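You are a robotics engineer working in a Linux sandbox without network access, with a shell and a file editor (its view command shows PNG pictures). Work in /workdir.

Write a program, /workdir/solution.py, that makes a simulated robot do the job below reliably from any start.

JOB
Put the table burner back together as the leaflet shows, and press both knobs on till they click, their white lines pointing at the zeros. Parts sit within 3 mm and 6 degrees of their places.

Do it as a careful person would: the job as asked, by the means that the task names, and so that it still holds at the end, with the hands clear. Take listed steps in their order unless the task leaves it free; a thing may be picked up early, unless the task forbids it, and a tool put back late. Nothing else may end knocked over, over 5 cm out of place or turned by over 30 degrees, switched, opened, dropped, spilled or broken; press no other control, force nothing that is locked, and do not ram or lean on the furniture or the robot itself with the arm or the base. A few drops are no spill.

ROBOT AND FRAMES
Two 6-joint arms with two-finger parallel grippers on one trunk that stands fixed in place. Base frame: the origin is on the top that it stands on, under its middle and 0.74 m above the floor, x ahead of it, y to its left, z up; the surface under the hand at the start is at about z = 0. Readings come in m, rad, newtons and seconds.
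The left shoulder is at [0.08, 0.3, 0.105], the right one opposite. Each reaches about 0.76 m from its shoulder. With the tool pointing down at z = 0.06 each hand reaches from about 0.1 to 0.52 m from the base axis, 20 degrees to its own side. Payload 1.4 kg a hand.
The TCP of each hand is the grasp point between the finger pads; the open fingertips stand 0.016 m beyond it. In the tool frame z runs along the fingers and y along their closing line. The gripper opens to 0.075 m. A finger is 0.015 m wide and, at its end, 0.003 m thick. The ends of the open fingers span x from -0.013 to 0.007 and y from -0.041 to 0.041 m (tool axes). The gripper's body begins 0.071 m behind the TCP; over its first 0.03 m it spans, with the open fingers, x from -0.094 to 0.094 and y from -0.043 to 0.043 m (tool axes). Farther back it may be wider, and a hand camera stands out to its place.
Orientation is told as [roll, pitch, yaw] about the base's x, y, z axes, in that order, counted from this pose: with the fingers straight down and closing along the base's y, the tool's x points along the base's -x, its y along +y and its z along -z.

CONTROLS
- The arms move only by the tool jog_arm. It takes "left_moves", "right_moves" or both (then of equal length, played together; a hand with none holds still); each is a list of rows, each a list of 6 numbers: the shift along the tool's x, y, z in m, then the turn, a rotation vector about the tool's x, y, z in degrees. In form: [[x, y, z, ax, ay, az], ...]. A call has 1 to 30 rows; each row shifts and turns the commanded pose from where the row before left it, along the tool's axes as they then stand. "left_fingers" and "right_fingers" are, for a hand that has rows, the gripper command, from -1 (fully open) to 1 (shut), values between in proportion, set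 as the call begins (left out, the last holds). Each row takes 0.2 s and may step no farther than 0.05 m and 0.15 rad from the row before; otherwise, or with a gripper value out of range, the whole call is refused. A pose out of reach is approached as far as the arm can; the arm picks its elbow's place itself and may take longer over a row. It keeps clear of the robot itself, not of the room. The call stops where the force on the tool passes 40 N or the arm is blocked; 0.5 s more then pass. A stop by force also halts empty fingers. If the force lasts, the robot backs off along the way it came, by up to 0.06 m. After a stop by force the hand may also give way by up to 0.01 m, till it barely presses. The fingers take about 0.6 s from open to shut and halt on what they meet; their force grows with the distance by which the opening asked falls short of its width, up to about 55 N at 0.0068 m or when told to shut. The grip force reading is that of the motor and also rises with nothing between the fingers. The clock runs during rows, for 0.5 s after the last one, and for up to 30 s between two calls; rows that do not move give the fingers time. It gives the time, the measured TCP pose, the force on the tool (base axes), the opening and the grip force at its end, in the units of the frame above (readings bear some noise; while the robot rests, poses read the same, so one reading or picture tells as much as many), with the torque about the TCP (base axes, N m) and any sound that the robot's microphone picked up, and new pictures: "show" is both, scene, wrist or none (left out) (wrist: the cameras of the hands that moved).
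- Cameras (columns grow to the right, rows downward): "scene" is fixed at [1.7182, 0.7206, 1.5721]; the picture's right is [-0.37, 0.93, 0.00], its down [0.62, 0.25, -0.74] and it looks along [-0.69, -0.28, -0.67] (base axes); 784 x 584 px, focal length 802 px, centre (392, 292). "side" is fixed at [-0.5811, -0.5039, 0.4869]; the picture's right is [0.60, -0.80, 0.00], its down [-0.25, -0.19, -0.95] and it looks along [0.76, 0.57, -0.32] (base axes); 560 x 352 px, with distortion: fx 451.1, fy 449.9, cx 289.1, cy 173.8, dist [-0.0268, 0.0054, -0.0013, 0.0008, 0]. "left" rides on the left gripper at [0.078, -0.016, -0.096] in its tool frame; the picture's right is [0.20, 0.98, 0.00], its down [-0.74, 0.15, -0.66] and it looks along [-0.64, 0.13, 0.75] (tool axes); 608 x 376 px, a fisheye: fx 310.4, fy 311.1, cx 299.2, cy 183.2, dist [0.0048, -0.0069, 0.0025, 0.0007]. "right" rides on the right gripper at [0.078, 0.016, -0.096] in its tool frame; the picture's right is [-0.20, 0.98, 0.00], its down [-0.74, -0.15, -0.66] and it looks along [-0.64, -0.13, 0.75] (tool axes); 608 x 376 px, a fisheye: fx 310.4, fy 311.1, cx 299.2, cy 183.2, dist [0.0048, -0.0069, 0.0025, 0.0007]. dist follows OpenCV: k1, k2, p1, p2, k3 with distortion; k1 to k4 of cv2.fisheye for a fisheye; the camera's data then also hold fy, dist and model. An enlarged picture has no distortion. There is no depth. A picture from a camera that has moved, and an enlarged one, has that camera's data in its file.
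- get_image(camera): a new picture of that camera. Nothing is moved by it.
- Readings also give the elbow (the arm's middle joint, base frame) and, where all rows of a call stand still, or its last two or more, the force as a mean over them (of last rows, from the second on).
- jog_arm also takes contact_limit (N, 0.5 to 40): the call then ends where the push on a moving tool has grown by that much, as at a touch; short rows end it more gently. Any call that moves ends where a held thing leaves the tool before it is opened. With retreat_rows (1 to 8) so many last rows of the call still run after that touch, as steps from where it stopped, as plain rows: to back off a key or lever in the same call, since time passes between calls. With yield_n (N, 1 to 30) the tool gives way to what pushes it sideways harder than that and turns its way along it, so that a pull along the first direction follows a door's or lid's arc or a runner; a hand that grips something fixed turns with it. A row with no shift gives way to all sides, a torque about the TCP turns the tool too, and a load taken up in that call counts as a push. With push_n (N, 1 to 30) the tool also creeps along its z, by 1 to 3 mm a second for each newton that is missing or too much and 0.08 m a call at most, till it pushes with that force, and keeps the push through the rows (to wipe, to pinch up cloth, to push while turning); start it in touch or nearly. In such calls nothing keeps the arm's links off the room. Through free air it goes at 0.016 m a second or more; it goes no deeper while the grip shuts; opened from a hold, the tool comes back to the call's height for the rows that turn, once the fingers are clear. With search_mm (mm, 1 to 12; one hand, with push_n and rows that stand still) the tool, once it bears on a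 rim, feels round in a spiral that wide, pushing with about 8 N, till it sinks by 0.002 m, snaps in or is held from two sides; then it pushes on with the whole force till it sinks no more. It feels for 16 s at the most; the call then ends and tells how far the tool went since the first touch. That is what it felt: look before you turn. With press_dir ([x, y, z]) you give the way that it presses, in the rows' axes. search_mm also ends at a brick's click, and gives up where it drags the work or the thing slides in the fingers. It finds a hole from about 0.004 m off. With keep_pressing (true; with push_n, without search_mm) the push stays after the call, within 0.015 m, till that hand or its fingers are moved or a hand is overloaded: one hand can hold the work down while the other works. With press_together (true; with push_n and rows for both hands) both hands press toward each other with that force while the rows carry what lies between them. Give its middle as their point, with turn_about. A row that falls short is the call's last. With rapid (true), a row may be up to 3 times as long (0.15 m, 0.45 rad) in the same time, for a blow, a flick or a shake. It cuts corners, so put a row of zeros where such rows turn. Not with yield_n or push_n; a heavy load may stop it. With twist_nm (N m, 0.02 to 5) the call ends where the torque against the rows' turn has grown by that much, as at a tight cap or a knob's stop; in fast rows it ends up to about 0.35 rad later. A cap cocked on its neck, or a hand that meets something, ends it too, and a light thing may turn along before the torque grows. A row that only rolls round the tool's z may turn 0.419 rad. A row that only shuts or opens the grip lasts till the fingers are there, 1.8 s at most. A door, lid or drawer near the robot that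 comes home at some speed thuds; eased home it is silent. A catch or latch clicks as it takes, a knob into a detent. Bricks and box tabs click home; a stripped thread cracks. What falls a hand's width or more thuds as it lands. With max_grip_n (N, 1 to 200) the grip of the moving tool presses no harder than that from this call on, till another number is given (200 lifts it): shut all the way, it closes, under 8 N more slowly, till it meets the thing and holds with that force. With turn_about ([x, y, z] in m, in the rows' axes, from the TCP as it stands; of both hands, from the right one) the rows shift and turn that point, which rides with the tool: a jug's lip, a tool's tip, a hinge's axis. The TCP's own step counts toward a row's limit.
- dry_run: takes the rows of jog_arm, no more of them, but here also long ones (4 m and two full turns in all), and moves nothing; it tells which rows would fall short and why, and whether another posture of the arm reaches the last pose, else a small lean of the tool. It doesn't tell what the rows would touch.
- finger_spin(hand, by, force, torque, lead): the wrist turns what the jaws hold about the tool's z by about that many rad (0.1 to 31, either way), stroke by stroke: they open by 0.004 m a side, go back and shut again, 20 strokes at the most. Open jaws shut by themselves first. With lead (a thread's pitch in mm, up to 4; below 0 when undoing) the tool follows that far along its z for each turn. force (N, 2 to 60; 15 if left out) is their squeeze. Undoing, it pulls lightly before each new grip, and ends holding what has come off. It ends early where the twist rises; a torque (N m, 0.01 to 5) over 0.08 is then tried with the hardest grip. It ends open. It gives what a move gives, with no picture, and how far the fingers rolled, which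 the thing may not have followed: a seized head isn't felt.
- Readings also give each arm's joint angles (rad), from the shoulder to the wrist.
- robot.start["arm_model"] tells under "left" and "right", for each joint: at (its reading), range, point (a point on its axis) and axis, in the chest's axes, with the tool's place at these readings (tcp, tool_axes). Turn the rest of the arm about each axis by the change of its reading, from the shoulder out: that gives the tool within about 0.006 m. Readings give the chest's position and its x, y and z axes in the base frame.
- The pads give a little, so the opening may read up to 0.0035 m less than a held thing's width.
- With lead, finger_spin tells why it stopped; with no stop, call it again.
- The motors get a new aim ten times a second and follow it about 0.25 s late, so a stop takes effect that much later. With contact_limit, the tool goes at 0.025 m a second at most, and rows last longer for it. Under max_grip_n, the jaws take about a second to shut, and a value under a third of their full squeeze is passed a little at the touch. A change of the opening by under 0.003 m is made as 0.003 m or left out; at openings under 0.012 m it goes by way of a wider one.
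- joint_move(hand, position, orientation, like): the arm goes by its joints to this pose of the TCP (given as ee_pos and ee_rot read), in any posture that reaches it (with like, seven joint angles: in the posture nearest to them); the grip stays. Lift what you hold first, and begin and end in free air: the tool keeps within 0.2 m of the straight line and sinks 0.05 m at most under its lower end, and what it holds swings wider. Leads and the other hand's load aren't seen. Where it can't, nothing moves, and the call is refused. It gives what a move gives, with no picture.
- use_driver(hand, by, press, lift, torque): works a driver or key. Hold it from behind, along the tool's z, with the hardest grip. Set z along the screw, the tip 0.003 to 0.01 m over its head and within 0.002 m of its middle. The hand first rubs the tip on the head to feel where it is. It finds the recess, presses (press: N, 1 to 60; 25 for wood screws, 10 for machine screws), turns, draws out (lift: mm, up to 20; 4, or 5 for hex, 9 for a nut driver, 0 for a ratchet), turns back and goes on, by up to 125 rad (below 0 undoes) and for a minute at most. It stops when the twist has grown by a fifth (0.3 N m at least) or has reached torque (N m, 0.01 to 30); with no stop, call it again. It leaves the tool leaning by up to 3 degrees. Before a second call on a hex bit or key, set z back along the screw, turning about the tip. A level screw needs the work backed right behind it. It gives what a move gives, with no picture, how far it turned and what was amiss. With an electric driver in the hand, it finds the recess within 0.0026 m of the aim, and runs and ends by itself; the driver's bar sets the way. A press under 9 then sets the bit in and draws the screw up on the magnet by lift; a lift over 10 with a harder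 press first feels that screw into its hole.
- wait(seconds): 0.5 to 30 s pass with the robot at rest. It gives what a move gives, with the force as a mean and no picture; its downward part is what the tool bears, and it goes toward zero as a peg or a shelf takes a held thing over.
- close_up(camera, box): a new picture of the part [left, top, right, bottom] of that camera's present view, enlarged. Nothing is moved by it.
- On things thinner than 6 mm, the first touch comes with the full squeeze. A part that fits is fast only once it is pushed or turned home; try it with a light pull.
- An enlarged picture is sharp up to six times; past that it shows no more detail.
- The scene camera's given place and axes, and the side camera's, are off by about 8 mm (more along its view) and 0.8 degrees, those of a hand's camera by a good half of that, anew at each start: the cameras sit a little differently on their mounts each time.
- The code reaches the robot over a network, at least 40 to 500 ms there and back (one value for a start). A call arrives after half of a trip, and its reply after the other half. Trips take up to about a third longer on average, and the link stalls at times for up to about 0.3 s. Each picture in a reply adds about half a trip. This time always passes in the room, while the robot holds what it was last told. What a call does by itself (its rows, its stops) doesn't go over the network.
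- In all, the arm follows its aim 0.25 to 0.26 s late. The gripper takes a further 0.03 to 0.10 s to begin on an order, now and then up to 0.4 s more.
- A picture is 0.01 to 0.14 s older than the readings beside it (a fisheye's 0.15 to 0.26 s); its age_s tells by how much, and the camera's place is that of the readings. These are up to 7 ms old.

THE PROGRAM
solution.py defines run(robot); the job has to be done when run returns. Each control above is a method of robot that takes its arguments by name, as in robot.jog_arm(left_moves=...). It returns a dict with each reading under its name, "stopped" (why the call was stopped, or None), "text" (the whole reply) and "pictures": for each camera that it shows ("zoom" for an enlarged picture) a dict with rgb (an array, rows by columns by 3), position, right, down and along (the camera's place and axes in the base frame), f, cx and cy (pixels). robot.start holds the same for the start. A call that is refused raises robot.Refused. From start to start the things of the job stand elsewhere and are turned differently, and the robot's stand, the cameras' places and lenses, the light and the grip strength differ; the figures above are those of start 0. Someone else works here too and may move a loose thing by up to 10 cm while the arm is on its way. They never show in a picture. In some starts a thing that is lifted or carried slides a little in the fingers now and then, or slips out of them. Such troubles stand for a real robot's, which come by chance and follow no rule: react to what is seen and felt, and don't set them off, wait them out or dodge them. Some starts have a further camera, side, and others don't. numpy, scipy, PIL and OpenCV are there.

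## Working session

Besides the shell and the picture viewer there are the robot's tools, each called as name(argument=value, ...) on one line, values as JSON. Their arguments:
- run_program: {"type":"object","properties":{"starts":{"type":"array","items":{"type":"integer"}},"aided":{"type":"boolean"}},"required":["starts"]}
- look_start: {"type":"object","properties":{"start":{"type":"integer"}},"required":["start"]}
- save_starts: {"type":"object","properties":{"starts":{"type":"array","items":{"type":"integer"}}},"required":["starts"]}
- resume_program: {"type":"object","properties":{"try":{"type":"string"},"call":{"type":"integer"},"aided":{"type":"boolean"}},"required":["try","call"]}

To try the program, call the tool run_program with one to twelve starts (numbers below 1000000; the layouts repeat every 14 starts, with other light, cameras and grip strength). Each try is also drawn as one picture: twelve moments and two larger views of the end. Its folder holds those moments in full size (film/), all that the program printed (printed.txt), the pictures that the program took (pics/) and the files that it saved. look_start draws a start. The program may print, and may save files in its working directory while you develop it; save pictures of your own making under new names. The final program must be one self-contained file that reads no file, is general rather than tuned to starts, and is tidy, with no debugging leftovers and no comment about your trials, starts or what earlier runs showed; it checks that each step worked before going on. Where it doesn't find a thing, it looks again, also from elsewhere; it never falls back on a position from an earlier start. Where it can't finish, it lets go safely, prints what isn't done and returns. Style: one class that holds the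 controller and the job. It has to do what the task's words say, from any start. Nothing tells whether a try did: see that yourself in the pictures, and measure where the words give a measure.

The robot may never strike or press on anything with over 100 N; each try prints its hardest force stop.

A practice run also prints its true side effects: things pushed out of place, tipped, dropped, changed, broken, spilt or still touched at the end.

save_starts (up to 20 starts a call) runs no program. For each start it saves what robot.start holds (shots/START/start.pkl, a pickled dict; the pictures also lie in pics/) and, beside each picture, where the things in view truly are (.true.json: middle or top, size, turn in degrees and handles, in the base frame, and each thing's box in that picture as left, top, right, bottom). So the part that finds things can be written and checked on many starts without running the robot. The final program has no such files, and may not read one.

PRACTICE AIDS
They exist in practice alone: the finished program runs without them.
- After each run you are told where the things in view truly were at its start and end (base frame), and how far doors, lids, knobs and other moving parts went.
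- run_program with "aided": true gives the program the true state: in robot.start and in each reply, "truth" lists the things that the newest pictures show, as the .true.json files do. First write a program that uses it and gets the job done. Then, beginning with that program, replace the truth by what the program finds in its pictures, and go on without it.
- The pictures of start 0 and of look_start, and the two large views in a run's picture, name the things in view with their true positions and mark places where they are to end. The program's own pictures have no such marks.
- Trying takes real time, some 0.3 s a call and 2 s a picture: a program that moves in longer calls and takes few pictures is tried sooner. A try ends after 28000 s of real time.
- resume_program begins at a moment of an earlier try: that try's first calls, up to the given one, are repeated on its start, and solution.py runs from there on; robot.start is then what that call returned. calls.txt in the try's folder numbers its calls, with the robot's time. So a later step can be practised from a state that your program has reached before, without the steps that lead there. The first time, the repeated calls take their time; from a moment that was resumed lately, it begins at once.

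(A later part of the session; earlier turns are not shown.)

```bash
cd /workdir && ls runs/031_start157/pics/*.png | xargs -n1 basename | tr '\n' ' '; echo; wc -l runs/031_start157/calls.txt; cut -c1-110 runs/031_start157/calls.txt | sed -n '150,330p'; cat dev/mm.py
```

```text
000_left.png 000_right.png 000_scene.png 000_side.png 006_left.png 009_left.png 010_zoom.png 014_left.png 015_zoom.png 019_left.png 020_zoom.png 024_left.png 025_zoom.png 029_left.png 033_left.png 037_left.png 041_left.png 045_left.png 052_right.png 055_right.png 059_right.png 063_right.png 066_right.png 067_zoom.png 071_right.png 072_zoom.png 076_right.png 077_zoom.png 080_right.png 082_zoom.png 085_right.png 090_right.png 094_right.png 097_right.png 101_right.png 107_left.png 111_left.png 113_zoom.png 121_zoom.png 126_zoom.png 131_zoom.png 135_zoom.png 143_right.png 146_zoom.png 155_zoom.png 159_zoom.png 163_zoom.png 167_zoom.png 175_left.png 177_zoom.png 185_zoom.png 187_zoom.png 192_zoom.png 195_zoom.png 204_right.png 206_zoom.png 217_zoom.png 220_zoom.png 223_left.png 227_left.png 231_left.png 234_left.png 238_left.png 242_left.png 245_left.png 249_left.png 252_left.png 256_left.png 259_left.png 263_left.png 266_left.png 270_left.png 272_zoom.png 275_left.png 278_left.png 282_left.png 285_left.png 289_left.png 294_right.png 300_left.png 303_left.png 309_right.png 314_left.png 318_left.png 321_left.png 324_left.png 331_right.png 338_left.png 342_left.png 345_left.png 348_left.png 351_left.png 355_left.png 358_left.png 361_left.png 364_left.png 368_left.png 371_left.png 374_left.png 378_left.png 381_left.png 384_left.png 386_zoom.png 
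342 runs/031_start157/calls.txt
150 249.6 s jog_arm
151 252.0 s jog_arm
152 254.7 s jog_arm
153 256.2 s jog_arm
154 256.4 s close_up
155 257.7 s jog_arm
156 257.9 s close_up
157 259.0 s jog_arm
158 259.9 s jog_arm
159 261.9 s jog_arm
160 262.8 s jog_arm
161 263.0 s close_up
162 264.5 s jog_arm
163 266.0 s jog_arm
164 266.2 s close_up
165 268.2 s jog_arm
166 275.0 s jog_arm
167 276.9 s jog_arm
168 278.0 s jog_arm
169 281.7 s jog_arm
170 283.0 s jog_arm
171 283.2 s get_image
172 286.1 s jog_arm
173 286.3 s close_up
174 287.4 s jog_arm
175 288.9 s jog_arm
176 290.7 s jog_arm
177 293.2 s jog_arm
178 296.3 s jog_arm
179 302.1 s jog_arm
180 303.1 s jog_arm
181 307.5 s jog_arm
182 308.6 s jog_arm
183 308.8 s close_up
184 310.7 s jog_arm
185 311.8 s jog_arm
186 312.0 s close_up
187 313.9 s jog_arm
188 315.0 s jog_arm
189 315.2 s get_image
190 330.4 s jog_arm
191 331.4 s jog_arm
192 331.6 s get_image
193 351.5 s jog_arm
194 352.6 s jog_arm
195 352.9 s get_image
196 358.3 s jog_arm
197 359.4 s jog_arm
198 359.6 s get_image
199 375.0 s jog_arm
200 376.1 s jog_arm
201 376.3 s get_image
202 394.4 s jog_arm
203 395.4 s jog_arm
204 395.6 s get_image
205 411.7 s jog_arm
206 412.9 s jog_arm
207 413.0 s get_image
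208 430.2 s jog_arm
209 431.3 s jog_arm
210 431.4 s get_image
211 447.6 s jog_arm
212 448.7 s jog_arm
213 448.9 s get_image
214 462.6 s jog_arm
215 463.7 s jog_arm
216 463.9 s get_image
217 480.2 s jog_arm
218 481.3 s jog_arm
219 481.5 s get_image
220 497.4 s jog_arm
221 498.5 s jog_arm
222 498.7 s get_image
223 515.7 s jog_arm
224 516.8 s jog_arm
225 517.0 s get_image
226 535.7 s jog_arm
227 536.8 s jog_arm
228 537.0 s get_image
229 539.6 s jog_arm
230 539.8 s close_up
231 543.1 s jog_arm
232 544.2 s jog_arm
233 544.4 s get_image
234 561.1 s jog_arm
235 562.2 s jog_arm
236 562.4 s get_image
237 582.2 s jog_arm
238 583.3 s jog_arm
239 583.5 s get_image
240 602.1 s jog_arm
241 603.2 s jog_arm
242 603.4 s get_image
243 623.1 s jog_arm
244 624.2 s jog_arm
245 624.4 s get_image
246 643.2 s jog_arm
247 644.4 s jog_arm
248 651.1 s jog_arm
249 652.2 s jog_arm
250 652.4 s get_image
251 660.9 s jog_arm
252 662.0 s jog_arm
253 666.7 s jog_arm
254 667.8 s jog_arm
255 668.0 s get_image
256 684.2 s jog_arm
257 685.3 s jog_arm
258 685.5 s get_image
259 706.2 s jog_arm
260 707.3 s jog_arm
261 713.8 s jog_arm
262 714.9 s jog_arm
263 715.1 s get_image
264 723.8 s jog_arm
265 724.9 s jog_arm
266 729.6 s jog_arm
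267 730.7 s jog_arm
268 730.9 s get_image
269 747.0 s jog_arm
270 748.1 s jog_arm
271 748.3 s get_image
272 767.4 s jog_arm
273 768.5 s jog_arm
274 768.7 s get_image
275 784.5 s jog_arm
276 785.6 s jog_arm
277 785.8 s get_image
278 805.6 s jog_arm
279 806.7 s jog_arm
280 813.4 s jog_arm
281 814.5 s jog_arm
282 815.8 s jog_arm
283 816.0 s get_image
284 818.7 s jog_arm
285 825.4 s jog_arm
286 826.5 s jog_arm
287 827.6 s jog_arm
288 832.4 s jog_arm
289 833.5 s jog_arm
290 833.6 s get_image
291 850.4 s jog_arm
292 851.5 s jog_arm
293 851.7 s get_image
294 870.2 s jog_arm
295 871.3 s jog_arm
296 871.5 s get_image
297 877.1 s jog_arm
298 878.2 s jog_arm
299 878.4 s get_image
300 893.5 s jog_arm
301 894.6 s jog_arm
302 894.8 s get_image
303 915.9 s jog_arm
304 917.0 s jog_arm
305 917.2 s get_image
306 923.0 s jog_arm
307 924.1 s jog_arm
308 924.3 s get_image
309 940.9 s jog_arm
310 942.0 s jog_arm
311 942.2 s get_image
312 962.2 s jog_arm
313 963.4 s jog_arm
314 963.5 s get_image
315 980.1 s jog_arm
316 981.2 s jog_arm
317 981.4 s get_image
318 1000.2 s jog_arm
319 1001.3 s jog_arm
320 1001.5 s get_image
321 1016.6 s jog_arm
322 1017.7 s jog_arm
323 1017.9 s get_image
324 1035.2 s jog_arm
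325 1036.3 s jog_arm
326 1036.5 s get_image
327 1052.1 s jog_arm
328 1053.2 s jog_arm
329 1053.4 s get_image
330 1073.4 s jog_arm
"""mm.py out cols height files..."""
import sys,cv2,numpy as np
out,cols,h=sys.argv[1],int(sys.argv[2]),int(sys.argv[3]);ims=[]
for f in sys.argv[4:]:
    im=cv2.imread(f);im=cv2.resize(im,(int(im.shape[1]*h/im.shape[0]),h),interpolation=cv2.INTER_AREA);cv2.putText(im,f.split('/')[-1][:9],(4,16),0,.55,(0,0,255),2);ims.append(im)
rows=[np.hstack(ims[k:k+cols]) for k in range(0,len(ims),cols)];w=max(r.shape[1] for r in rows)
cv2.imwrite(out,np.vstack([np.pad(r,((0,0),(0,w-r.shape[1]),(0,0))) for r in rows]))
```

```bash
cd /workdir && cat src/e_find.py src/d_fit.py
```

```text
# ---------------------------------------------------------------- finding things

CELL = 1.5 * MM
GROUND_CELL = 4 * MM
GROUND = np.dstack(np.meshgrid(np.arange(0.06, 0.72, GROUND_CELL), np.arange(-0.84, 0.84, GROUND_CELL), 0))


def has_tint(rgb, tint):
    red, green, blue = np.moveaxis(rgb.astype(np.float32) + 8, -1, 0)
    is_red = (red > 1.35 * green) & (red - green > 2.5 * (green - blue))
    is_yellow = (green > 1.45 * blue) & (red > green) & ~is_red
    return {"red": is_red, "yellow": is_yellow, "grey": ~(is_red | is_yellow | (blue > 1.3 * red))}[tint]


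def plane_ahead(view, height):
    """A level frame in the middle of what a camera sees at this height."""
    ahead = view.camera[:3, 2] * [1, 1, 0]
    x, y, _ = view.camera[:3, 3] + 0.22 * ahead / np.linalg.norm(ahead)
    return pose((x, y, height))


def plan_view(view, plane, half=0.3, cell=CELL):
    """The picture laid on a frame's ground plane: the cells' places, their pixels and which are seen."""
    steps = np.arange(-half, half, cell)
    places = carry(plane, np.dstack(np.meshgrid(steps, steps, 0)))
    points = carry(inverse(view.camera), places)
    seen = in_sight(view, points.reshape(-1, 3)).reshape(len(steps), -1)
    return places, project(view, points), seen


def strongest(response, count, floor, apart=15):
    peaks = np.argwhere((response == cv2.dilate(response, np.ones((apart, apart)))) & (response > floor))
    return [tuple(peak) for peak in peaks[np.argsort(-response[tuple(peaks.T)])[:count]]]


def correlate(image, offsets, values):
    """For every cell, the mean of the image at the offsets (in cells), weighted by the values."""
    half = int(np.abs(offsets[:, :2]).max()) + 1
    kernel = np.zeros((2 * half + 1, 2 * half + 1), np.float32)
    column, row = np.round(offsets[:, :2]).astype(int).T + half
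    np.add.at(kernel, (row, column), values / len(offsets))
    return cv2.filter2D(image.astype(np.float32), -1, kernel, borderType=cv2.BORDER_CONSTANT)


def upright_patterns(kind, cell=CELL):
    """The points and tangents of a part's clearest outline, each time with a pose that lays it on a plane."""
    level = (np.abs(kind.shape.points[:, 2] - kind.top) < 0.2 * MM) & (kind.shape.tangents[:, 2] == 0)
    yaws = np.arange(0, kind.period, cell / 0.024) if kind is SUPPORT else [0.0]
    return [(kind.shape.points[level], kind.shape.tangents[level], level_pose(-UP * kind.top, yaw)) for yaw in yaws]


def toppled_patterns(kind, tilt):
    """The same for the edges that a part at this tilt (degrees) shows to an eye over the plane."""
    lies = [pose(axes=slant) @ level_pose(-UP * kind.rim, yaw * DEG)
            for slant in slants([tilt], 15) for yaw in ([0] if kind.round else [0, 45, 90, 135])]
    return [(*facing_edges(kind.shape, carry(inverse(lie), 0.25 * UP)), lie) for lie in lies]


def propose(view, kind, patterns, plane, half=0.3, cell=CELL):
    """Rough poses, each with its strength, at which one of a part's patterns shows on a plane."""
    places, pixels, seen = plan_view(view, plane, half, cell)
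    tone = sample(view.tone, pixels)
    gradient = cv2.Sobel(tone, -1, 1, 0) + 1j * cv2.Sobel(tone, -1, 0, 1)
    field = (gradient ** 2).sum(-1)
    field = seen * field / (np.abs(field) + 0.5)
    field = [cv2.GaussianBlur(part, (0, 0), 0.8) for part in (field.real, field.imag)]
    tinted = has_tint(sample(view.rgb, pixels), kind.tint)
    responses = []
    for points, tangents, lie in patterns:
        points, across = carry(lie, points) / cell, -np.exp(2j * np.angle(tangents @ lie[:3, :3].T @ [1, 1j, 0]))
        across /= 1 + (across * across.mean().conjugate()).real
        outline = correlate(field[0], points, across.real) + correlate(field[1], points, across.imag)
        if kind is KNOB:
            outline = 0.5 * outline + correlate(tinted, 0.8 * points, 0.4) - correlate(tinted, 1.5 * points, 0.8)
        responses.append(outline * correlate(tinted, carry(lie, kind.face) / cell, 1.0) ** 2)
    best = np.argmax(responses, axis=0)
    response = np.max(responses, axis=0) * (np.linalg.norm(places - view.camera[:3, 3], axis=-1) < 0.44)
    return [(response[peak], pose(places[peak], plane[:3, :3]) @ patterns[best[peak]][2])
            for peak in strongest(response, 5, 0.1)]


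def colours_at(view, points, screens=()):
    return sample(view.rgb, project(view, points[in_sight(view, points, screens)]))


def has_its_colour(view, part, screens=()):
    face = colours_at(view, carry(inverse(view.camera) @ part.pose, part.kind.face), screens)
    return len(face) > 3 and has_tint(face, part.kind.tint).mean() > 0.5


def right_way_round(view, kind, frame):
    """False for a knob at this pose (camera frame) that shows its top without the white line at the right end."""
    if kind is not KNOB or inverse(frame)[2, 3] < 0.4 * np.linalg.norm(frame[:3, 3]):
        return True
    stripe = shape(line((0, 6, 24.6), (0, 15, 24.6), 1)).points
    white, plain = (np.log(colours_at(view, carry(frame, stripe * [1, end, 1])) + 20.0) @ [-1, 2, 0] for end in (1, -1))
    return min(len(white), len(plain)) < 3 or white.mean() > plain.mean() + 0.1


def sight(view, kind, guess, spread, screens=(), any_way=False):
    """The best fit of a part near a guessed pose, with both poses in the base frame.

    With any_way, a knob may also be turned and another small part upside down, if that fits clearly better.
    """
    ways, spread = [np.eye(4)], np.r_[spread[:5], 1e-3 if kind.round else spread[5]]
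    if any_way and kind is KNOB:
        ways, spread[5] = [level_pose((0, 0, 0), yaw * DEG) for yaw in range(0, 360, 30)], 12 * DEG
    elif any_way and kind.rim:
        ways.append(pose(2 * UP * kind.rim, TOOL_DOWN))
    found = []
    for way in ways:
        fit = fit_shape(view, kind.shape, inverse(view.camera) @ guess @ way, spread, screens=screens)
        score = min(fit.score, 1.35 * fit.least) * min(1, fit.count / (0.2 * len(kind.shape.points)))
        score *= right_way_round(view, kind, fit.pose)
        found.append(Record(kind=kind, pose=view.camera @ fit.pose, score=score, merit=(score - 0.3) * fit.count))
    best = max(found, key=lambda part: part.merit)
    return best if best.merit > 1.1 * found[0].merit else found[0]


def shows(view, kind, frame, screens=()):
    """Whether most of a part at this pose would be in the picture."""
    return in_sight(view, carry(inverse(view.camera) @ frame, kind.hull), screens).mean() > 0.55


def clutter(view, part):
    """How much of the ground around a part, or of a cap's smooth top, is crossed by edges."""
    frame = inverse(view.camera) @ part.pose
    pixels = project(view, carry(frame, part.kind.shape.points))
    normals = np.array([heading(angle)[:2] for angle in np.arange(0, 360, 6) * DEG])
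    outline = pixels[np.argmax(pixels @ normals.T, axis=0)]
    scale = view.focal[0] * MM / np.linalg.norm(frame[:3, 3])
    shares = []
    for margin in (7, -11) if "cap" in part.kind.name else (7,):
        probes = outline + margin * scale * normals
        seen = inside(view, probes) & (sample(view.mask, probes) == 0)
        edges = edge_peaks(view, probes, normals, int(3 * scale) + 1)[1].max(1) > 0.5
        shares.append(edges[seen].mean() if seen.mean() > 0.3 else 1.0)
    return max(shares)


def find_parts(view, screens=(), known=()):
    """The parts that lie flat and clear on a tray or the table."""
    guesses = [(kind, guess) for kind in KINDS
               for _, guess in propose(view, kind, upright_patterns(kind), plane_ahead(view, TRAY_FLOOR + kind.top))]
    found = [sight(view, kind, guess, spread_of((3, 3, 2), (0.5, 0.5, 2.5)), screens, any_way=kind is KNOB)
             for kind, guess in guesses + [(part.kind, part.pose) for part in known]
             if shows(view, kind, guess, screens)]
    return [part for part in found if part.score > 0.45 and has_its_colour(view, part, screens)
            and part.score - 0.5 * clutter(view, part) > 0.3]


def find_strayed(view, kind, screens, possible):
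    """The best fits of a part that lies under the hand in any pose that the given test finds possible."""
    def search(patterns, ways, count):
        planes = [pose(middle, axes) @ pose(UP * (kind.top + z * MM)) for axes in ways for z in range(-80, 81, 20)]
        guesses = [guess for plane in planes if (inverse(plane) @ view.camera)[2, 3] > 60 * MM
                   for guess in propose(view, kind, patterns, plane, 0.11 + kind.radius, cell)]
        guesses = [guess for _, guess in sorted(guesses, key=lambda guess: -guess[0])]
        return [sight(view, kind, guess, spread_of((5, 5, 7), (6, 6, 4)), screens, any_way=kind is KNOB)
                for guess in islice(filter(possible, guesses), count)]

    tool = view.camera @ view.tool
    middle = tool[:3, 3] + tool[:3, 2] * (40 * MM - tool[2, 3]) / tool[2, 2]
    facing = Rotation.align_vectors([view.camera[:3, 3] - middle], [UP])[0].as_matrix()
    cell, step = CELL + kind.radius / 60, 19 if kind.rim else 13
    found = search(upright_patterns(kind, cell), slants(range(0, 6 * step, step), step), 40)
    for tilt in range(45, 181, 15) if kind.rim else ():
        found += search(toppled_patterns(kind, tilt), [facing], 8 if kind is KNOB else 25)
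    found = [part for part in found if possible(part.pose) and has_its_colour(view, part, screens)]
    return sorted(found, key=lambda part: -part.merit)[:4]


def find_trays(views):
    """The poses of the blue trays, one on each side."""
    votes, weights = np.zeros((2, *GROUND.shape[:2]))
    for view in views:
        points = carry(inverse(view.camera), GROUND + UP * 12 * MM)
        weight = view.ground * np.linalg.norm(points, axis=-1) ** -6
        blueness = sample(view.tone, project(view, points)) @ [-1, 0, 1]
        votes += weight * np.clip(10 * blueness - 1, -1, 1)
        weights += weight
    blue = votes / np.maximum(weights, 1)
    offsets = np.array(list(product(range(-60, 61), range(-60, 61), [0])))
    yaws = np.arange(-90, 90, 1.5) * DEG
    responses = []
    for yaw in yaws:
        beyond = (np.abs(offsets @ turn(UP * yaw))[:, :2] * GROUND_CELL - TRAY_HALF).max(1)
        near = beyond < 25 * MM
        responses.append(correlate(blue, offsets[near], np.clip(-beyond[near] / GROUND_CELL, -1, 1)))
    best = np.argmax(responses, axis=0)
    return [level_pose(GROUND[peak], yaws[best[peak]]) for peak in strongest(np.max(responses, axis=0), 2, 0.3, 101)]


def find_bare_ground(views, trays, corners):
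    """A map of the ground's height on the trays' floors and on the bare table between trays and corners."""
    bare, patch = np.zeros(GROUND.shape[:2], bool), np.ones((5, 5), np.uint8)
    for view in views:
        tone = sample(view.tone, project(view, carry(inverse(view.camera), GROUND)))
        even = cv2.morphologyEx(tone, cv2.MORPH_GRADIENT, patch).max(-1) < 0.2
        bare |= even & (cv2.erode(view.ground.astype(np.uint8), patch) > 0)
    corners = np.vstack([corners, *(carry(tray, TRAY.points) for tray in trays)])
    between = cv2.fillConvexPoly(np.zeros(bare.shape, np.uint8), cv2.convexHull(ground_cells(corners).astype(int)), 1)
    heights = np.where(bare & (between > 0), 0, np.nan).astype(np.float32)
    for tray in trays:
        beyond = (np.abs(carry(inverse(tray), GROUND))[..., :2] - TRAY_HALF).max(-1)
        heights[beyond < 6 * MM] = np.nan
        heights[beyond < -12 * MM] = TRAY_FLOOR
    return heights


def ground_cells(points):
    return (points - GROUND[0, 0])[..., :2] / GROUND_CELL


def dark_spots(view):
    """Places (base frame) of small dark spots on an even ground at the height of the burner's top."""
    places, pixels, seen = plan_view(view, plane_ahead(view, BURNER_TOP))
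    tone = sample(view.tone, pixels).mean(-1)
    core = cv2.GaussianBlur(tone, (0, 0), 1.5)
    rim = np.zeros((23, 23), np.uint8)
    cv2.circle(rim, (11, 11), 10, 1)
    darkness = (cv2.erode(core, rim) - core) * seen
    return np.array([places[peak] for peak in strongest(darkness, 24, 0.25, 13)]).reshape(-1, 3)


def find_burner(view, model, screens=()):
    """The best fit of the burner (camera frame), found by the pattern of its holes and spindles."""
    spots = dark_spots(view)
    marks = np.array([(*mark, 50) for mark in LEG_HOLES + list(SPINDLES.values())]) * MM
    seen, known = spots @ [1, 1j, 0], marks @ [1, 1j, 0]
    matches = {}
    for (a, b), (i, j) in product(combinations(range(len(seen)), 2), permutations(range(len(known)), 2)):
        scale = (seen[b] - seen[a]) / (known[j] - known[i])
        if 0.8 < abs(scale) < 1.25 and abs(known[j] - known[i]) > 0.1:
            gaps = np.abs((seen[a] + scale * (known - known[i]))[:, None] - seen)
            pairs = tuple((mark, gaps[mark].argmin()) for mark in np.flatnonzero(gaps.min(1) < 12 * MM))
            if len(pairs) >= 4:
                origin = seen[a] - scale * known[i]
                matches[pairs] = level_pose((origin.real, origin.imag, 0), np.angle(scale))
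    best = Record(score=0.0, count=0)
    for pairs in sorted(matches, key=len, reverse=True)[:10]:
        mark, spot = np.array(pairs).T
        guess = inverse(view.camera) @ matches[pairs]
        pixels = project(view, carry(inverse(view.camera), spots[spot]))
        twist = least_squares(
            lambda twist: np.r_[(project(view, carry(guess @ twist_pose(twist), marks[mark])) - pixels).ravel(),
                                twist / [0.05, 0.05, 0.015, 0.04, 0.04, 0.2]],
            np.zeros(6), loss="soft_l1").x
        fit = fit_shape(view, model, guess @ twist_pose(twist), spread_of(1.5, 0.8), screens=screens)
        if fit.count > 150 and fit.score > best.score:
            best = fit
    return best


def fit_fingers(view, tool, opening):
    """The fit of the tool (camera frame) by the outline of its fingers."""
    corners = finger_corners(opening) / MM
    ridges = [line(finger[k, c], finger[k + 1, c], 1) for finger in corners for k in range(5) for c in range(5)]
    tips = [line(finger[k, c - 1], finger[k, c], 0.3) for finger in corners for k in (0, 1) for c in range(5)]
    edges = join(*ridges, *tips).edges
    bare = Record(**{**vars(view), "mask": np.zeros(view.rgb.shape[:2], np.uint8)})
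    for spread in (spread_of((5, 5, 9), 0.5), spread_of(2, 0.3)):
        pixels, normals = edge_normals(view, carry(tool, edges[:, :3] * MM), edges[:, 3:6] @ tool[:3, :3].T)
        mask = hand_mask(view, tool, opening, 0)
        outer = (sample(mask, pixels + 1.8 * normals) < 128) | (sample(mask, pixels - 1.8 * normals) < 128)
        fit = fit_shape(bare, shape(Record(edges=edges[outer])), tool, spread, pose(tool[:3, 3]), draws=3000)
        tool = fit.pose
    return fit


# ---------------------------------------------------------------- fitting shapes to pictures

def facing_edges(model, eye):
    """Points and tangents of the edges that a shape shows to an eye, all in its own frame."""
    toward = (eye - model.points) * [1, 1, 0]
    away = np.linalg.norm(toward, axis=1, keepdims=True) + 1e-9
    radius = model.limbs[:, None]
    ratio = np.minimum(np.abs(radius) / away, 1)
    points = model.points + (np.abs(radius) * ratio * toward
                             + radius * np.sqrt(1 - ratio ** 2) * np.cross(UP, toward)) / away
    seen = ~blocked(model, points, eye)
    return points[seen], model.tangents[seen]


def visible_edges(view, model, frame, screens=()):
    """Points and tangents (camera frame) of a shape's edges that the picture can show."""
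    points, tangents = facing_edges(model, inverse(frame)[:3, 3])
    points, tangents = carry(frame, points), tangents @ frame[:3, :3].T
    seen = in_sight(view, points, screens)
    return points[seen], tangents[seen]


def in_sight(view, points, screens=()):
    """Which points (camera frame) are in the picture and hidden by neither hand nor screens."""
    pixels = project(view, points)
    seen = inside(view, pixels) & (points[:, 2] > 0.02) & (sample(view.mask, pixels) == 0)
    for solid, frame in screens:
        local = inverse(frame)
        seen[seen] = ~blocked(solid, carry(local, points[seen]), local[:3, 3])
    return seen


def pixel_slopes(view, points, normals, pivot):
    """How far each edge moves along its normal per unit of twist about the pivot frame."""
    moved = project(view, points + 1e-5 * pivot[:3, :3].T[:, None]) - project(view, points)
    shift = (moved * normals).sum(-1).T / 1e-5
    return np.c_[shift, np.cross(carry(inverse(pivot), points), shift)]


def match_peaks(offsets, strengths, expected, width):
    """For each expected offset, the best peak nearby and its weight."""
    weights = strengths * np.exp(-0.5 * np.minimum(((offsets - expected[..., None]) / width) ** 2, 40))
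    best = weights.argmax(-1)
    return offsets[np.arange(len(offsets)), best], weights.max(-1)


def fit_shape(view, model, guess, spread, pivot=None, screens=(), draws=600):
    """Pose (camera frame) near the guess at which a shape's edges lie on the picture's.

    Spread holds the guess's standard errors along and about the axes of the pivot frame. The result
    has the score (0 to 1), the least score of the edges that run in any one direction, the number of
    edge points seen and the picture's information on the twist.
    """
    pivot = guess if pivot is None else pivot
    spread = np.asarray(spread, float)
    prior = np.diag(spread ** -2.0)
    local = inverse(pivot) @ guess
    twist = np.zeros(6)
    result = Record(pose=guess, score=0.0, least=0.0, count=0, info=np.zeros((6, 6)))
    for widths in ((4, 3, 2, 1.5), (2.5, 1.8, 1.3, 1), (1.2, 1, 1)):
        moved = pivot @ twist_pose(twist)
        points, tangents = visible_edges(view, model, moved @ local, screens)
        if len(points) < 12:
            return result
        pixels, normals = edge_normals(view, points, tangents)
        slopes = pixel_slopes(view, points, normals, moved)
        doubt = np.percentile(np.linalg.norm(slopes * spread, axis=1), 80) if draws else 0
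        offsets, strengths = edge_peaks(view, pixels, normals, int(min(6 + 2.5 * doubt, 70)))
        strengths *= sample(view.mask, pixels[:, None] + offsets[..., None] * normals[:, None]) == 0
        order = np.argsort(-strengths, axis=1)[:, :8 if draws else 4]
        offsets, strengths = (np.take_along_axis(a, order, 1).astype(np.float32) for a in (offsets, strengths))
        steps = np.zeros((1, 6))
        if draws:
            drawn = np.random.default_rng(0).normal(size=(draws, 6)) * spread
            thin = slice(None, None, 1 + len(points) // 120)
            merit = match_peaks(offsets[thin], strengths[thin], (drawn @ slopes[thin].T).astype(np.float32),
                                float(max(2.0, doubt / 4)))[1].sum(1)
            steps, draws = np.r_[steps, drawn[np.argsort(-merit)[:24]]], 0
        for width in np.repeat(widths, 2):
            found, weights = match_peaks(offsets, strengths, steps @ slopes.T, width)
            weighted = slopes.T * weights[:, None] / (1 + width ** 2)
            info = weighted @ slopes
            steps = np.linalg.solve(info + prior, weighted @ found[..., None] - prior @ twist[:, None])[..., 0]
        weights = match_peaks(offsets, strengths, steps @ slopes.T, widths[-1])[1]
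        best = np.argmax(weights.sum(1) - 0.5 * (((twist + steps) / spread) ** 2).sum(1))
        twist = pose_twist(twist_pose(twist) @ twist_pose(steps[best]))
    shares = (normals @ [[1, 0.7, 0, -0.7], [0, 0.7, 1, 0.7]]) ** 4
    return Record(pose=pivot @ twist_pose(twist) @ local, score=weights[best].mean(), count=len(points),
                  least=(weights[best] @ shares / (shares.sum(0) + 2)).min(), info=info[best])
```

```bash
cd /workdir && cat src/c_shapes.py src/a_geometry.py src/b_vision.py
```

```text
# ---------------------------------------------------------------- shapes
# Given in mm about the middle of each thing's underside. An edge is a row of point, tangent and,
# for the outline of an upright cylinder, its signed radius. Solids hide edges and block paths.

def circle(radius, z, x=0, y=0):
    angle = np.linspace(0, 2 * np.pi, int(14 + 1.5 * radius), endpoint=False)
    cos, sin, zero = np.cos(angle), np.sin(angle), 0 * angle
    return Record(edges=np.c_[x + radius * cos, y + radius * sin, z + zero, -sin, cos, zero, zero])


def line(start, end, step=3.0, limb=0):
    span = np.subtract(end, start)
    length = np.linalg.norm(span)
    count = max(2, int(length / step))
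    points = start + span * (np.arange(count)[:, None] + 0.5) / count
    return Record(edges=np.c_[points, np.tile(np.r_[span / length, limb], (count, 1))])


def join(*pieces):
    widths = {"edges": 7, "tubes": 6, "boxes": 6}
    return Record(**{key: np.vstack([getattr(piece, key, np.zeros((0, width))) for piece in pieces])
                     for key, width in widths.items()})


def cylinder(radius, low, high, x=0, y=0, bore=-9):
    limbs = [line((x, y, low), (x, y, high), limb=sign * radius) for sign in (-1, 1)]
    return join(circle(radius, low, x, y), circle(radius, high, x, y), *limbs,
                Record(tubes=[[x, y, bore, radius, low, high]]))


def box(low, high, step=4.0):
    corners = np.array([low, high], float)
    sides = []
    for pick in np.ndindex(2, 2, 2):
        for axis in np.flatnonzero(np.array(pick) == 0):
            start = corners[pick, (0, 1, 2)]
            sides.append(line(start, np.where(np.arange(3) == axis, high, start), step))
    return join(*sides, Record(boxes=[np.r_[corners.min(0), corners.max(0)]]))


def shape(*pieces):
    whole = join(*pieces)
    return Record(points=whole.edges[:, :3] * MM, tangents=whole.edges[:, 3:6],
                  limbs=whole.edges[:, 6] * MM, tubes=whole.tubes * MM, boxes=whole.boxes * MM,
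                  extent=np.abs(whole.edges[:, :3]).max(0) * MM)


SIGNS = (-1, 1)
SOCKETS = {"large": (-78, 28), "small": (78, 28)}
SPINDLES = {"large": (-78, -80), "small": (78, -80)}
LEG_HOLES = [(x + 60 * a, y + 60 * b) for x, y in SOCKETS.values() for a in SIGNS for b in SIGNS]
BURNER_TOP = 50 * MM
TRAY_FLOOR = 4 * MM
TRAY_HALF = np.array([132.5, 162.5]) * MM


def burner_shape():
    pieces = [Record(boxes=[[-160, -105, 0, 160, 105, 50]])]
    pieces += [line((-160, 104.8 * s, 50), (160, 104.8 * s, 50), 5) for s in SIGNS]
    pieces += [line((159.8 * s, -105, 50), (159.8 * s, 105, 50), 5) for s in SIGNS]
    pieces += [circle(4.8, 50, *hole) for hole in LEG_HOLES]
    for size, bore in (("large", 16), ("small", 12.5)):
        socket, spindle = SOCKETS[size], SPINDLES[size]
        pieces += [cylinder(30, 50, 54.7, *socket, bore=bore), circle(bore, 54.7, *socket),
                   cylinder(9, 50, 53, *spindle), cylinder(3, 53, 64, *spindle)]
    return shape(*pieces)


def tray_shape():
    x, y = TRAY_HALF / MM
    return shape(*[box((-x, (y - 6) * s, 0), (x, y * s, 14)) for s in SIGNS],
                 *[box(((x - 6) * s, -y, 0), (x * s, y, 14)) for s in SIGNS])


def ring_shape():
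    walls = [[0, 0, 50.3, 53.3, 9, 12.2], [0, 0, 49.3, 51.8, 2.2, 9], [0, 0, 31.1, 50.3, 0, 2.2]]
    return shape(circle(53.3, 12.2), circle(50.3, 12.2), circle(48.3, 2.2), circle(31.1, 2.2), Record(tubes=walls))


def body_shape(radius, stem):
    return shape(cylinder(radius, 22, 36, bore=radius - 5), cylinder(stem, 2, 22), circle(stem - 2.1, 0),
                 circle(radius - 4, 36), circle(radius - 5, 35), Record(tubes=[[0, 0, -9, radius, 22, 30]]))


def crown_shape(radius):
    return shape(cylinder(radius, 5, 16, bore=radius - 9), circle(radius - 8, 16), circle(radius - 9, 15),
                 circle(radius - 7.6, 0.5), circle(radius - 9, -0.6), Record(tubes=[[0, 0, -9, radius - 7.6, 0.5, 10]]))


def cap_shape(radius):
    return shape(cylinder(radius, 6.2, 12.2), circle(radius - 9.6, 1), Record(tubes=[[0, 0, -9, radius - 9.6, 1, 7]]))


def support_shape():
    pieces = [cylinder(3.8, 3.5, 35.7, 60 * a, 60 * b) for a in SIGNS for b in SIGNS]
    pieces += [Record(tubes=[[60 * a, 60 * b, -9, 2.5, 0, 4]]) for a in SIGNS for b in SIGNS]
    for s in SIGNS:
        pieces += [box((-63.8, 60 * s - 3.8, 35.7), (63.8, 60 * s + 3.8, 44.1), 5),
                   box((60 * s - 3.8, -63.8, 35.7), (60 * s + 3.8, 63.8, 44.1), 5),
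                   box((35.3 * s, -3.7, 45.5), (63.8 * s, 3.7, 54.2)),
                   box((-3.7, 35.3 * s, 45.5), (3.7, 63.8 * s, 54.2))]
    return shape(*pieces)


def knob_shape():
    stripe = [line((1.5 * s, 2.9, 24.6), (1.5 * s, 17.4, 24.6), 1.2) for s in SIGNS]
    stripe += [line((-1.5, y, 24.6), (1.5, y, 24.6), 1.2) for y in (2.9, 17.4)]
    return shape(cylinder(17.9, 0.1, 8.1), box((-5.9, -16.7, 8.1), (5.9, 16.7, 23.2), 2), *stripe)


# A finger's cross-sections in the tool frame, mm: z, near x, far x, inner y, outer y.
FINGER = np.array([[16, 3.2, -4.7, 0.2, 2.5], [14.5, 5.2, -7.1, 0.2, 2.8], [4, 5.1, -17.9, 0.3, 4.9],
                   [-6, 5.1, -25, 0.4, 6.2], [-22, 5, -39.5, 1.4, 11.8],
                   [-40, 4.9, -55.6, 2.5, 19.6], [-54, 4.8, -87.6, 3.4, 25.4]]) * MM


def finger_corners(opening):
    """Corners of both fingers in the tool frame: finger, section, corner, coordinate."""
    z, near, far, inner, outer = FINGER.T
    outline = ((near, inner), (near, outer), ((near + far) / 2, outer),
               (far, np.minimum(outer, inner + 3 * MM)), (far, inner))
    return np.array([np.stack([np.c_[x, sign * (opening / 2 + y), z] for x, y in outline], axis=1)
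                     for sign in SIGNS])


def make_grip(tool, width, tip, cost, firm):
    return Record(pose=tool, hold=inverse(tool), width=width * MM, opening=min(width + 15, 75) * MM, tip=tip * MM,
                  cost=cost, firm=firm)


def grips(width, tip, contact, yaw=0, cant=0, cost=0, leans=(0, 6, 12, 17, 22, 26, 34, -11, -22, -30), firm=True):
    """Ways to grip a part, with the tool leaning more or less about its closing line (mm and degrees).

    The pads meet the part around the contact point and the fingertips reach down to the height tip.
    Only firm grips are used to fit a part.
    """
    result = []
    for lean in leans:
        axes = turn([cant * DEG, 0, 0]) @ turn([0, -lean * DEG, 0]) @ TOOL_DOWN
        height = tip * MM - (finger_corners(0).reshape(-1, 3) @ axes[2]).min()
        middle = np.subtract(contact, (3, 0, 0)) * MM
        tool = level_pose((0, 0, 0), yaw * DEG) @ pose(middle + axes[:, 2] * (height - middle[2]) / axes[2, 2], axes)
        result.append(make_grip(tool, width, tip, cost + (lean / 14) ** 2, firm))
    return result


def rim_grips(width, height, leans, yaws=(0,), cost=0):
    """Ways to take a part that lies on its side or upside down, across its rim at this height (mm and degrees)."""
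    return [make_grip(level_pose(UP * height * MM, yaw * DEG) @ pose(axes=turn([0, -lean * DEG, 0]) @ TOOL_DOWN)
                      @ pose((1 * MM, 0, -13 * MM)), width, height - width / 2, cost, False)
            for yaw in yaws for lean in leans]


def part_kind(name, model, tint, face, top, seat, depth, places, turns, *grip_sets, rim=None):
    """One kind of part (lengths in mm).

    face: points on it that have its tint; top: height of its clearest outline; seat: height of its
    underside once it is in place; depth: how far it sinks in; turns: its order of symmetry; rim: for
    a part small enough to overturn, the height of the middle of its widest rim.
    """
    feet = [(x + r * np.cos(a), y + r * np.sin(a), low) for x, y, _, r, low, _ in model.tubes
            for a in np.arange(12) * np.pi / 6]
    radius = np.linalg.norm(model.points[:, :2], axis=1).max()
    low_grips = rim_grips(2 * radius / MM, rim, range(105, 256, 15), range(0, 360 // turns, 15)) if rim else []
    return Record(name=name, shape=model, tint=tint, face=shape(face).points, top=top * MM, depth=depth * MM,
                  grips=sum(grip_sets, []), hull=np.vstack([model.points[::3], feet]),
                  rim=rim and rim * MM, low_grips=low_grips,
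                  radius=radius, height=model.extent[2], seats=[pose(np.r_[place, seat] * MM) for place in places],
                  round=turns == ROUND, period=2 * np.pi / turns,
                  turns=[level_pose((0, 0, 0), 2 * np.pi * k / turns) for k in range(turns)])


ROUND = 24
BURNER = burner_shape()
TRAY = tray_shape()
RING = part_kind("drip ring", ring_shape(), "grey", circle(36, 2.2), 12.2, 50, 6.5, SOCKETS.values(), ROUND,
                 *[grips(2.5, 3.5, (0, 51 * s, 9), cant=-8.5 * s) for s in SIGNS])
BODIES = [part_kind(f"{size} burner body", body_shape(radius, stem), "grey", circle(radius - 2, 36), 36, 34, 22,
                    [SOCKETS[size]], ROUND, grips(2 * radius, 22, (0, 0, 30)),
                    rim_grips(2 * radius, 29, (-48, -40, 42, 48), cost=8), rim=29)
          for size, radius, stem in (("large", 27, 15.7), ("small", 21, 12.2))]
CROWNS = [part_kind(f"{size} flame crown", crown_shape(radius), "yellow", circle(radius - 4, 16), 16, 65, 5,
                    [SOCKETS[size]], ROUND, grips(2 * radius, 4, (0, 0, 11)), rim=10.5)
          for size, radius in (("large", 29), ("small", 23))]
CAPS = [part_kind(f"{size} burner cap", cap_shape(radius), "grey", circle(radius - 8, 13), 12.2, 75, 6,
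                  [SOCKETS[size]], ROUND, grips(2 * radius, 4.5, (0, 0, 9)), rim=9.2)
        for size, radius in (("large", 29), ("small", 23))]
SUPPORT = part_kind("pan support", support_shape(), "grey",
                    join(*[line((-60, 60 * s, 44), (60, 60 * s, 44), 10) for s in SIGNS]), 44.1, 44, 6,
                    SOCKETS.values(), 4, *[grips(8, 27, (21, 60 * s, 40)) for s in SIGNS],
                    *[grips(29, 43, (0, 49.5 * s, 49), cost=1.5) for s in SIGNS])
KNOB = part_kind("knob", knob_shape(), "red", circle(11, 8), 8.1, 53, 12, SPINDLES.values(), 1,
                 *[grips(12, 10, (0, 0, 18), yaw) for yaw in (90, 270)],
                 *[grips(34, 10, (0, 0, 18), yaw, cost=0.8) for yaw in (0, 180)],
                 *[grips(36, 2, (0, 0, 6), yaw, cost=5, leans=(0, -14, -22, -30), firm=False)
                   for yaw in range(0, 360, 18)], rim=4.1)
# In the leaflet's order.
KINDS = [RING, *BODIES, *CROWNS, *CAPS, SUPPORT, KNOB]


def turned_like(kind, frame, other):
    """Of the poses that a part's symmetry makes the same as this one, the one turned most like the other."""
    yaw = yaw_of(inverse(frame) @ other)
    return frame @ level_pose((0, 0, 0), yaw if kind.round else yaw - wrap(yaw, kind.period))


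def blocked(solid, points, eye, skin=0.3 * MM):
    """Which lines of sight from the points to the eye, all in its frame, pass through a shape."""
    way = eye - points
    way = np.where(np.abs(way) < 1e-9, 1e-9, way)
    hit = np.zeros(len(points), bool)
    for corners in solid.boxes:
        ends = np.array([corners[:3] + skin - points, corners[3:] - skin - points]) / way
        hit |= np.maximum(ends.min(0).max(1), 0) < np.minimum(ends.max(0).min(1), 1)
    for x, y, bore, radius, low, high in solid.tubes:
        ends = np.clip((np.array([[low + skin], [high - skin]]) - points[:, 2]) / way[:, 2], 0, 1)
        start, flat = points[:, :2] - (x, y), way[:, :2]
        nearest = np.clip(-(start * flat).sum(1) / (flat ** 2).sum(1), ends.min(0), ends.max(0))
        reach = np.linalg.norm(start + np.vstack([ends, nearest])[..., None] * flat, axis=-1)
        hit |= (ends[0] != ends[1]) & (reach[2] < radius - skin) & (reach.max(0) > bore + skin)
    return hit


def clearance(solid, frame, points):
    """Distance of points from a shape at a pose and from all that lies under it; far points get 0.1 m."""
    local, gaps = carry(inverse(frame), points), np.full(len(points), 0.1)
    near = np.all(np.abs(local) < solid.extent + 40 * MM, axis=1)
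    if near.any():
        local = local[near]
        beyond = np.maximum((solid.boxes[:, None, :3] - local) * [1, 1, 0], local - solid.boxes[:, None, 3:])
        x, y, bore, radius, _, high = solid.tubes.T[..., None]
        reach = np.hypot(local[:, 0] - x, local[:, 1] - y)
        across = np.maximum(np.maximum(reach - radius, bore - reach), 0)
        gaps[near] = np.vstack([np.linalg.norm(np.maximum(beyond, 0), axis=-1),
                                np.hypot(across, np.maximum(local[:, 2] - high, 0))]).min(0)
    return gaps


def finger_outlines(view, tool, opening):
    """Convex patches, in pixels, that the fingers cover; tool is given in the camera's frame."""
    pixels = project(view, carry(tool, finger_corners(opening))).astype(np.float32)
    return [cv2.convexHull(finger[k:k + 2].reshape(-1, 2))[:, 0]
            for finger in pixels for k in range(len(FINGER) - 1)]


def hand_mask(view, tool, opening, margin=7):
    mask = np.zeros(view.rgb.shape[:2], np.uint8)
    palm = np.array([(x, y, z) for x in (-90, -40, 12) for y in range(-66, 67, 22) for z in (-53, -130)])
    patches = [cv2.convexHull(project(view, carry(tool, palm * MM)).astype(np.float32))[:, 0]]
    for patch in patches + finger_outlines(view, tool, opening):
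        cv2.fillConvexPoly(mask, np.round(np.clip(patch, -9000, 9000)).astype(np.int32), 255)
    return cv2.dilate(mask, np.ones((2 * margin + 1, 2 * margin + 1), np.uint8))
"""Puts the table burner back together: drip rings, bodies, crowns, caps, pan supports, then the knobs.

Every thing is found by fitting its shape to the edges in the pictures of the cameras on the hands. Each
part is measured where it lies, again in the hand over its seat, and once more after it is let go.
"""
from contextlib import suppress
from itertools import combinations, islice, permutations, product
from types import SimpleNamespace as Record

import cv2
import numpy as np
from scipy.ndimage import zoom
from scipy.optimize import least_squares
from scipy.spatial import KDTree
from scipy.spatial.transform import Rotation

MM = 0.001
DEG = np.pi / 180
UP = np.array([0.0, 0.0, 1.0])
TOOL_DOWN = np.diag([-1.0, 1.0, -1.0])


# ---------------------------------------------------------------- poses

def turn(vector):
    """Rotation matrix of a rotation vector."""
    return cv2.Rodrigues(np.asarray(vector, float))[0]


def turn_vector(matrix):
    return Rotation.from_matrix(matrix[:3, :3]).as_rotvec()


def pose(position=(0, 0, 0), axes=None):
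    result = np.eye(4)
    result[:3, 3] = position
    if axes is not None:
        result[:3, :3] = axes
    return result


def level_pose(position, yaw=0.0):
    return pose(position, turn(UP * yaw))


def inverse(frame):
    return pose(-frame[:3, :3].T @ frame[:3, 3], frame[:3, :3].T)


def carry(frame, points):
    """Points given in a frame, in that frame's parent."""
    return np.asarray(points, float) @ frame[:3, :3].T + frame[:3, 3]


def shifted(frame, shift):
    return pose(frame[:3, 3] + shift, frame[:3, :3])


def twist_pose(twist):
    return pose(twist[:3], turn(twist[3:]))


def pose_twist(frame):
    return np.r_[frame[:3, 3], turn_vector(frame)]


def yaw_of(frame):
    return np.arctan2(frame[1, 0] - frame[0, 1], frame[0, 0] + frame[1, 1])


def tilt_of(frame):
    return np.arccos(np.clip(frame[2, 2], -1, 1))


def levelled(frame, limit):
    """A pose without its tilt, if that is under the limit."""
    return level_pose(frame[:3, 3], yaw_of(frame)) if tilt_of(frame) < limit else frame


def wrap(angle, period=2 * np.pi):
    return (angle + period / 2) % period - period / 2


def heading(angle):
    return np.array([np.cos(angle), np.sin(angle), 0.0])


def slants(tilts, step):
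    """Rotations that tip the z axis by these tilts in all directions, about a step apart (degrees)."""
    return [turn(heading(way) * tilt * DEG) for tilt in tilts
            for way in np.linspace(0, 2 * np.pi, 1 + int(360 / step * np.sin(tilt * DEG)), endpoint=False)]


def distance(frame, other):
    return np.linalg.norm(frame[:3, 3] - other[:3, 3])


def spread_of(shift, angle):
    """Standard errors of a twist, from mm and degrees: one number for all three axes or one for each."""
    return np.r_[np.ones(3) * shift * MM, np.ones(3) * angle * DEG]


def without(items, *gone):
    return [item for item in items if not any(item is other for other in gone)]


# ---------------------------------------------------------------- pictures

def make_view(picture):
    """A picture with its lens, its camera's pose as read, and log tones for edge finding."""
    axes = np.column_stack([picture["right"], picture["down"], picture["along"]])
    rgb = np.asarray(picture["rgb"])
    return Record(
        rgb=rgb,
        tone=np.log(cv2.GaussianBlur(rgb.astype(np.float32), (0, 0), 0.7) + 20),
        read=pose(picture["position"], Rotation.from_matrix(axes).as_matrix()),
        focal=np.array([picture["f"], picture.get("fy", picture["f"])]),
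        centre=np.array([picture["cx"], picture["cy"]]) - 0.5,
        fisheye=np.asarray(picture["dist"]) if picture.get("model") == "fisheye" else None)


def project(view, points):
    """Pixels of points given in the camera's frame."""
    flat, depth = points[..., :2], points[..., 2:]
    if view.fisheye is None:
        return view.centre + view.focal * flat / np.maximum(depth, 1e-4)
    radius = np.linalg.norm(flat, axis=-1, keepdims=True) + 1e-12
    angle = np.minimum(np.arctan2(radius, depth), 1.6)
    bent = angle * np.polyval(np.r_[view.fisheye[::-1], 1], angle ** 2)
    return view.centre + view.focal * flat * bent / radius


def inside(view, pixels, margin=3):
    size = np.array(view.rgb.shape[1::-1])
    return np.all((pixels > margin) & (pixels < size - 1 - margin), axis=-1)


def sample(image, pixels):
    """Interpolated values of an image at an array of pixels."""
    flat = pixels.reshape(-1, 2).astype(np.float32)
    padded = np.pad(flat, ((0, -len(flat) % 256 if len(flat) else 256), (0, 0))).reshape(-1, 256, 2)
    values = cv2.remap(image, padded, None, cv2.INTER_LINEAR, borderMode=cv2.BORDER_REPLICATE)
    return values.reshape(-1, *image.shape[2:])[:len(flat)].reshape(pixels.shape[:-1] + image.shape[2:])


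def edge_normals(view, points, tangents):
    """Pixels of edge points, and the unit normals of the edges in the picture."""
    pixels = project(view, points)
    along = project(view, points + 1e-4 * tangents) - pixels
    along /= np.linalg.norm(along, axis=-1, keepdims=True) + 1e-12
    return pixels, np.stack([-along[..., 1], along[..., 0]], axis=-1)


def edge_peaks(view, pixels, normals, reach):
    """Offsets (pixels) and strengths (0 to 1) of the picture's edges along each normal."""
    steps = np.arange(-reach - 3, reach + 4)
    line = pixels[:, None] + steps[:, None] * normals[:, None]
    aside = 1.5 * normals[:, None, ::-1] * [1, -1]
    profile = sum(sample(view.tone, line + k * aside) for k in (-1, 0, 1)) / 3
    slope = np.linalg.norm(profile[:, 2:] - profile[:, :-2], axis=-1)
    before, here, after = slope[:, 1:-3], slope[:, 2:-2], slope[:, 3:-1]
    crisp = np.maximum(here - 0.7 * np.minimum(slope[:, :-4], slope[:, 4:]) - 0.015, 0)
    strength = crisp / (crisp + 0.06) * ((here >= before) & (here > after))
    fraction = 0.5 * (after - before) / np.maximum(2 * here - before - after, 1e-6)
    return steps[3:-3] + np.clip(fraction, -0.5, 0.5), strength
```

```bash
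cd /workdir && P=runs/031_start157/pics; python dev/mm.py /tmp/o.png 3 330 $P/217_zoom.png $P/220_zoom.png $P/223_left.png $P/227_left.png $P/231_left.png $P/234_left.png $P/238_left.png $P/242_left.png $P/245_left.png $P/249_left.png $P/270_left.png $P/272_zoom.png
```

```text
(no output)
```

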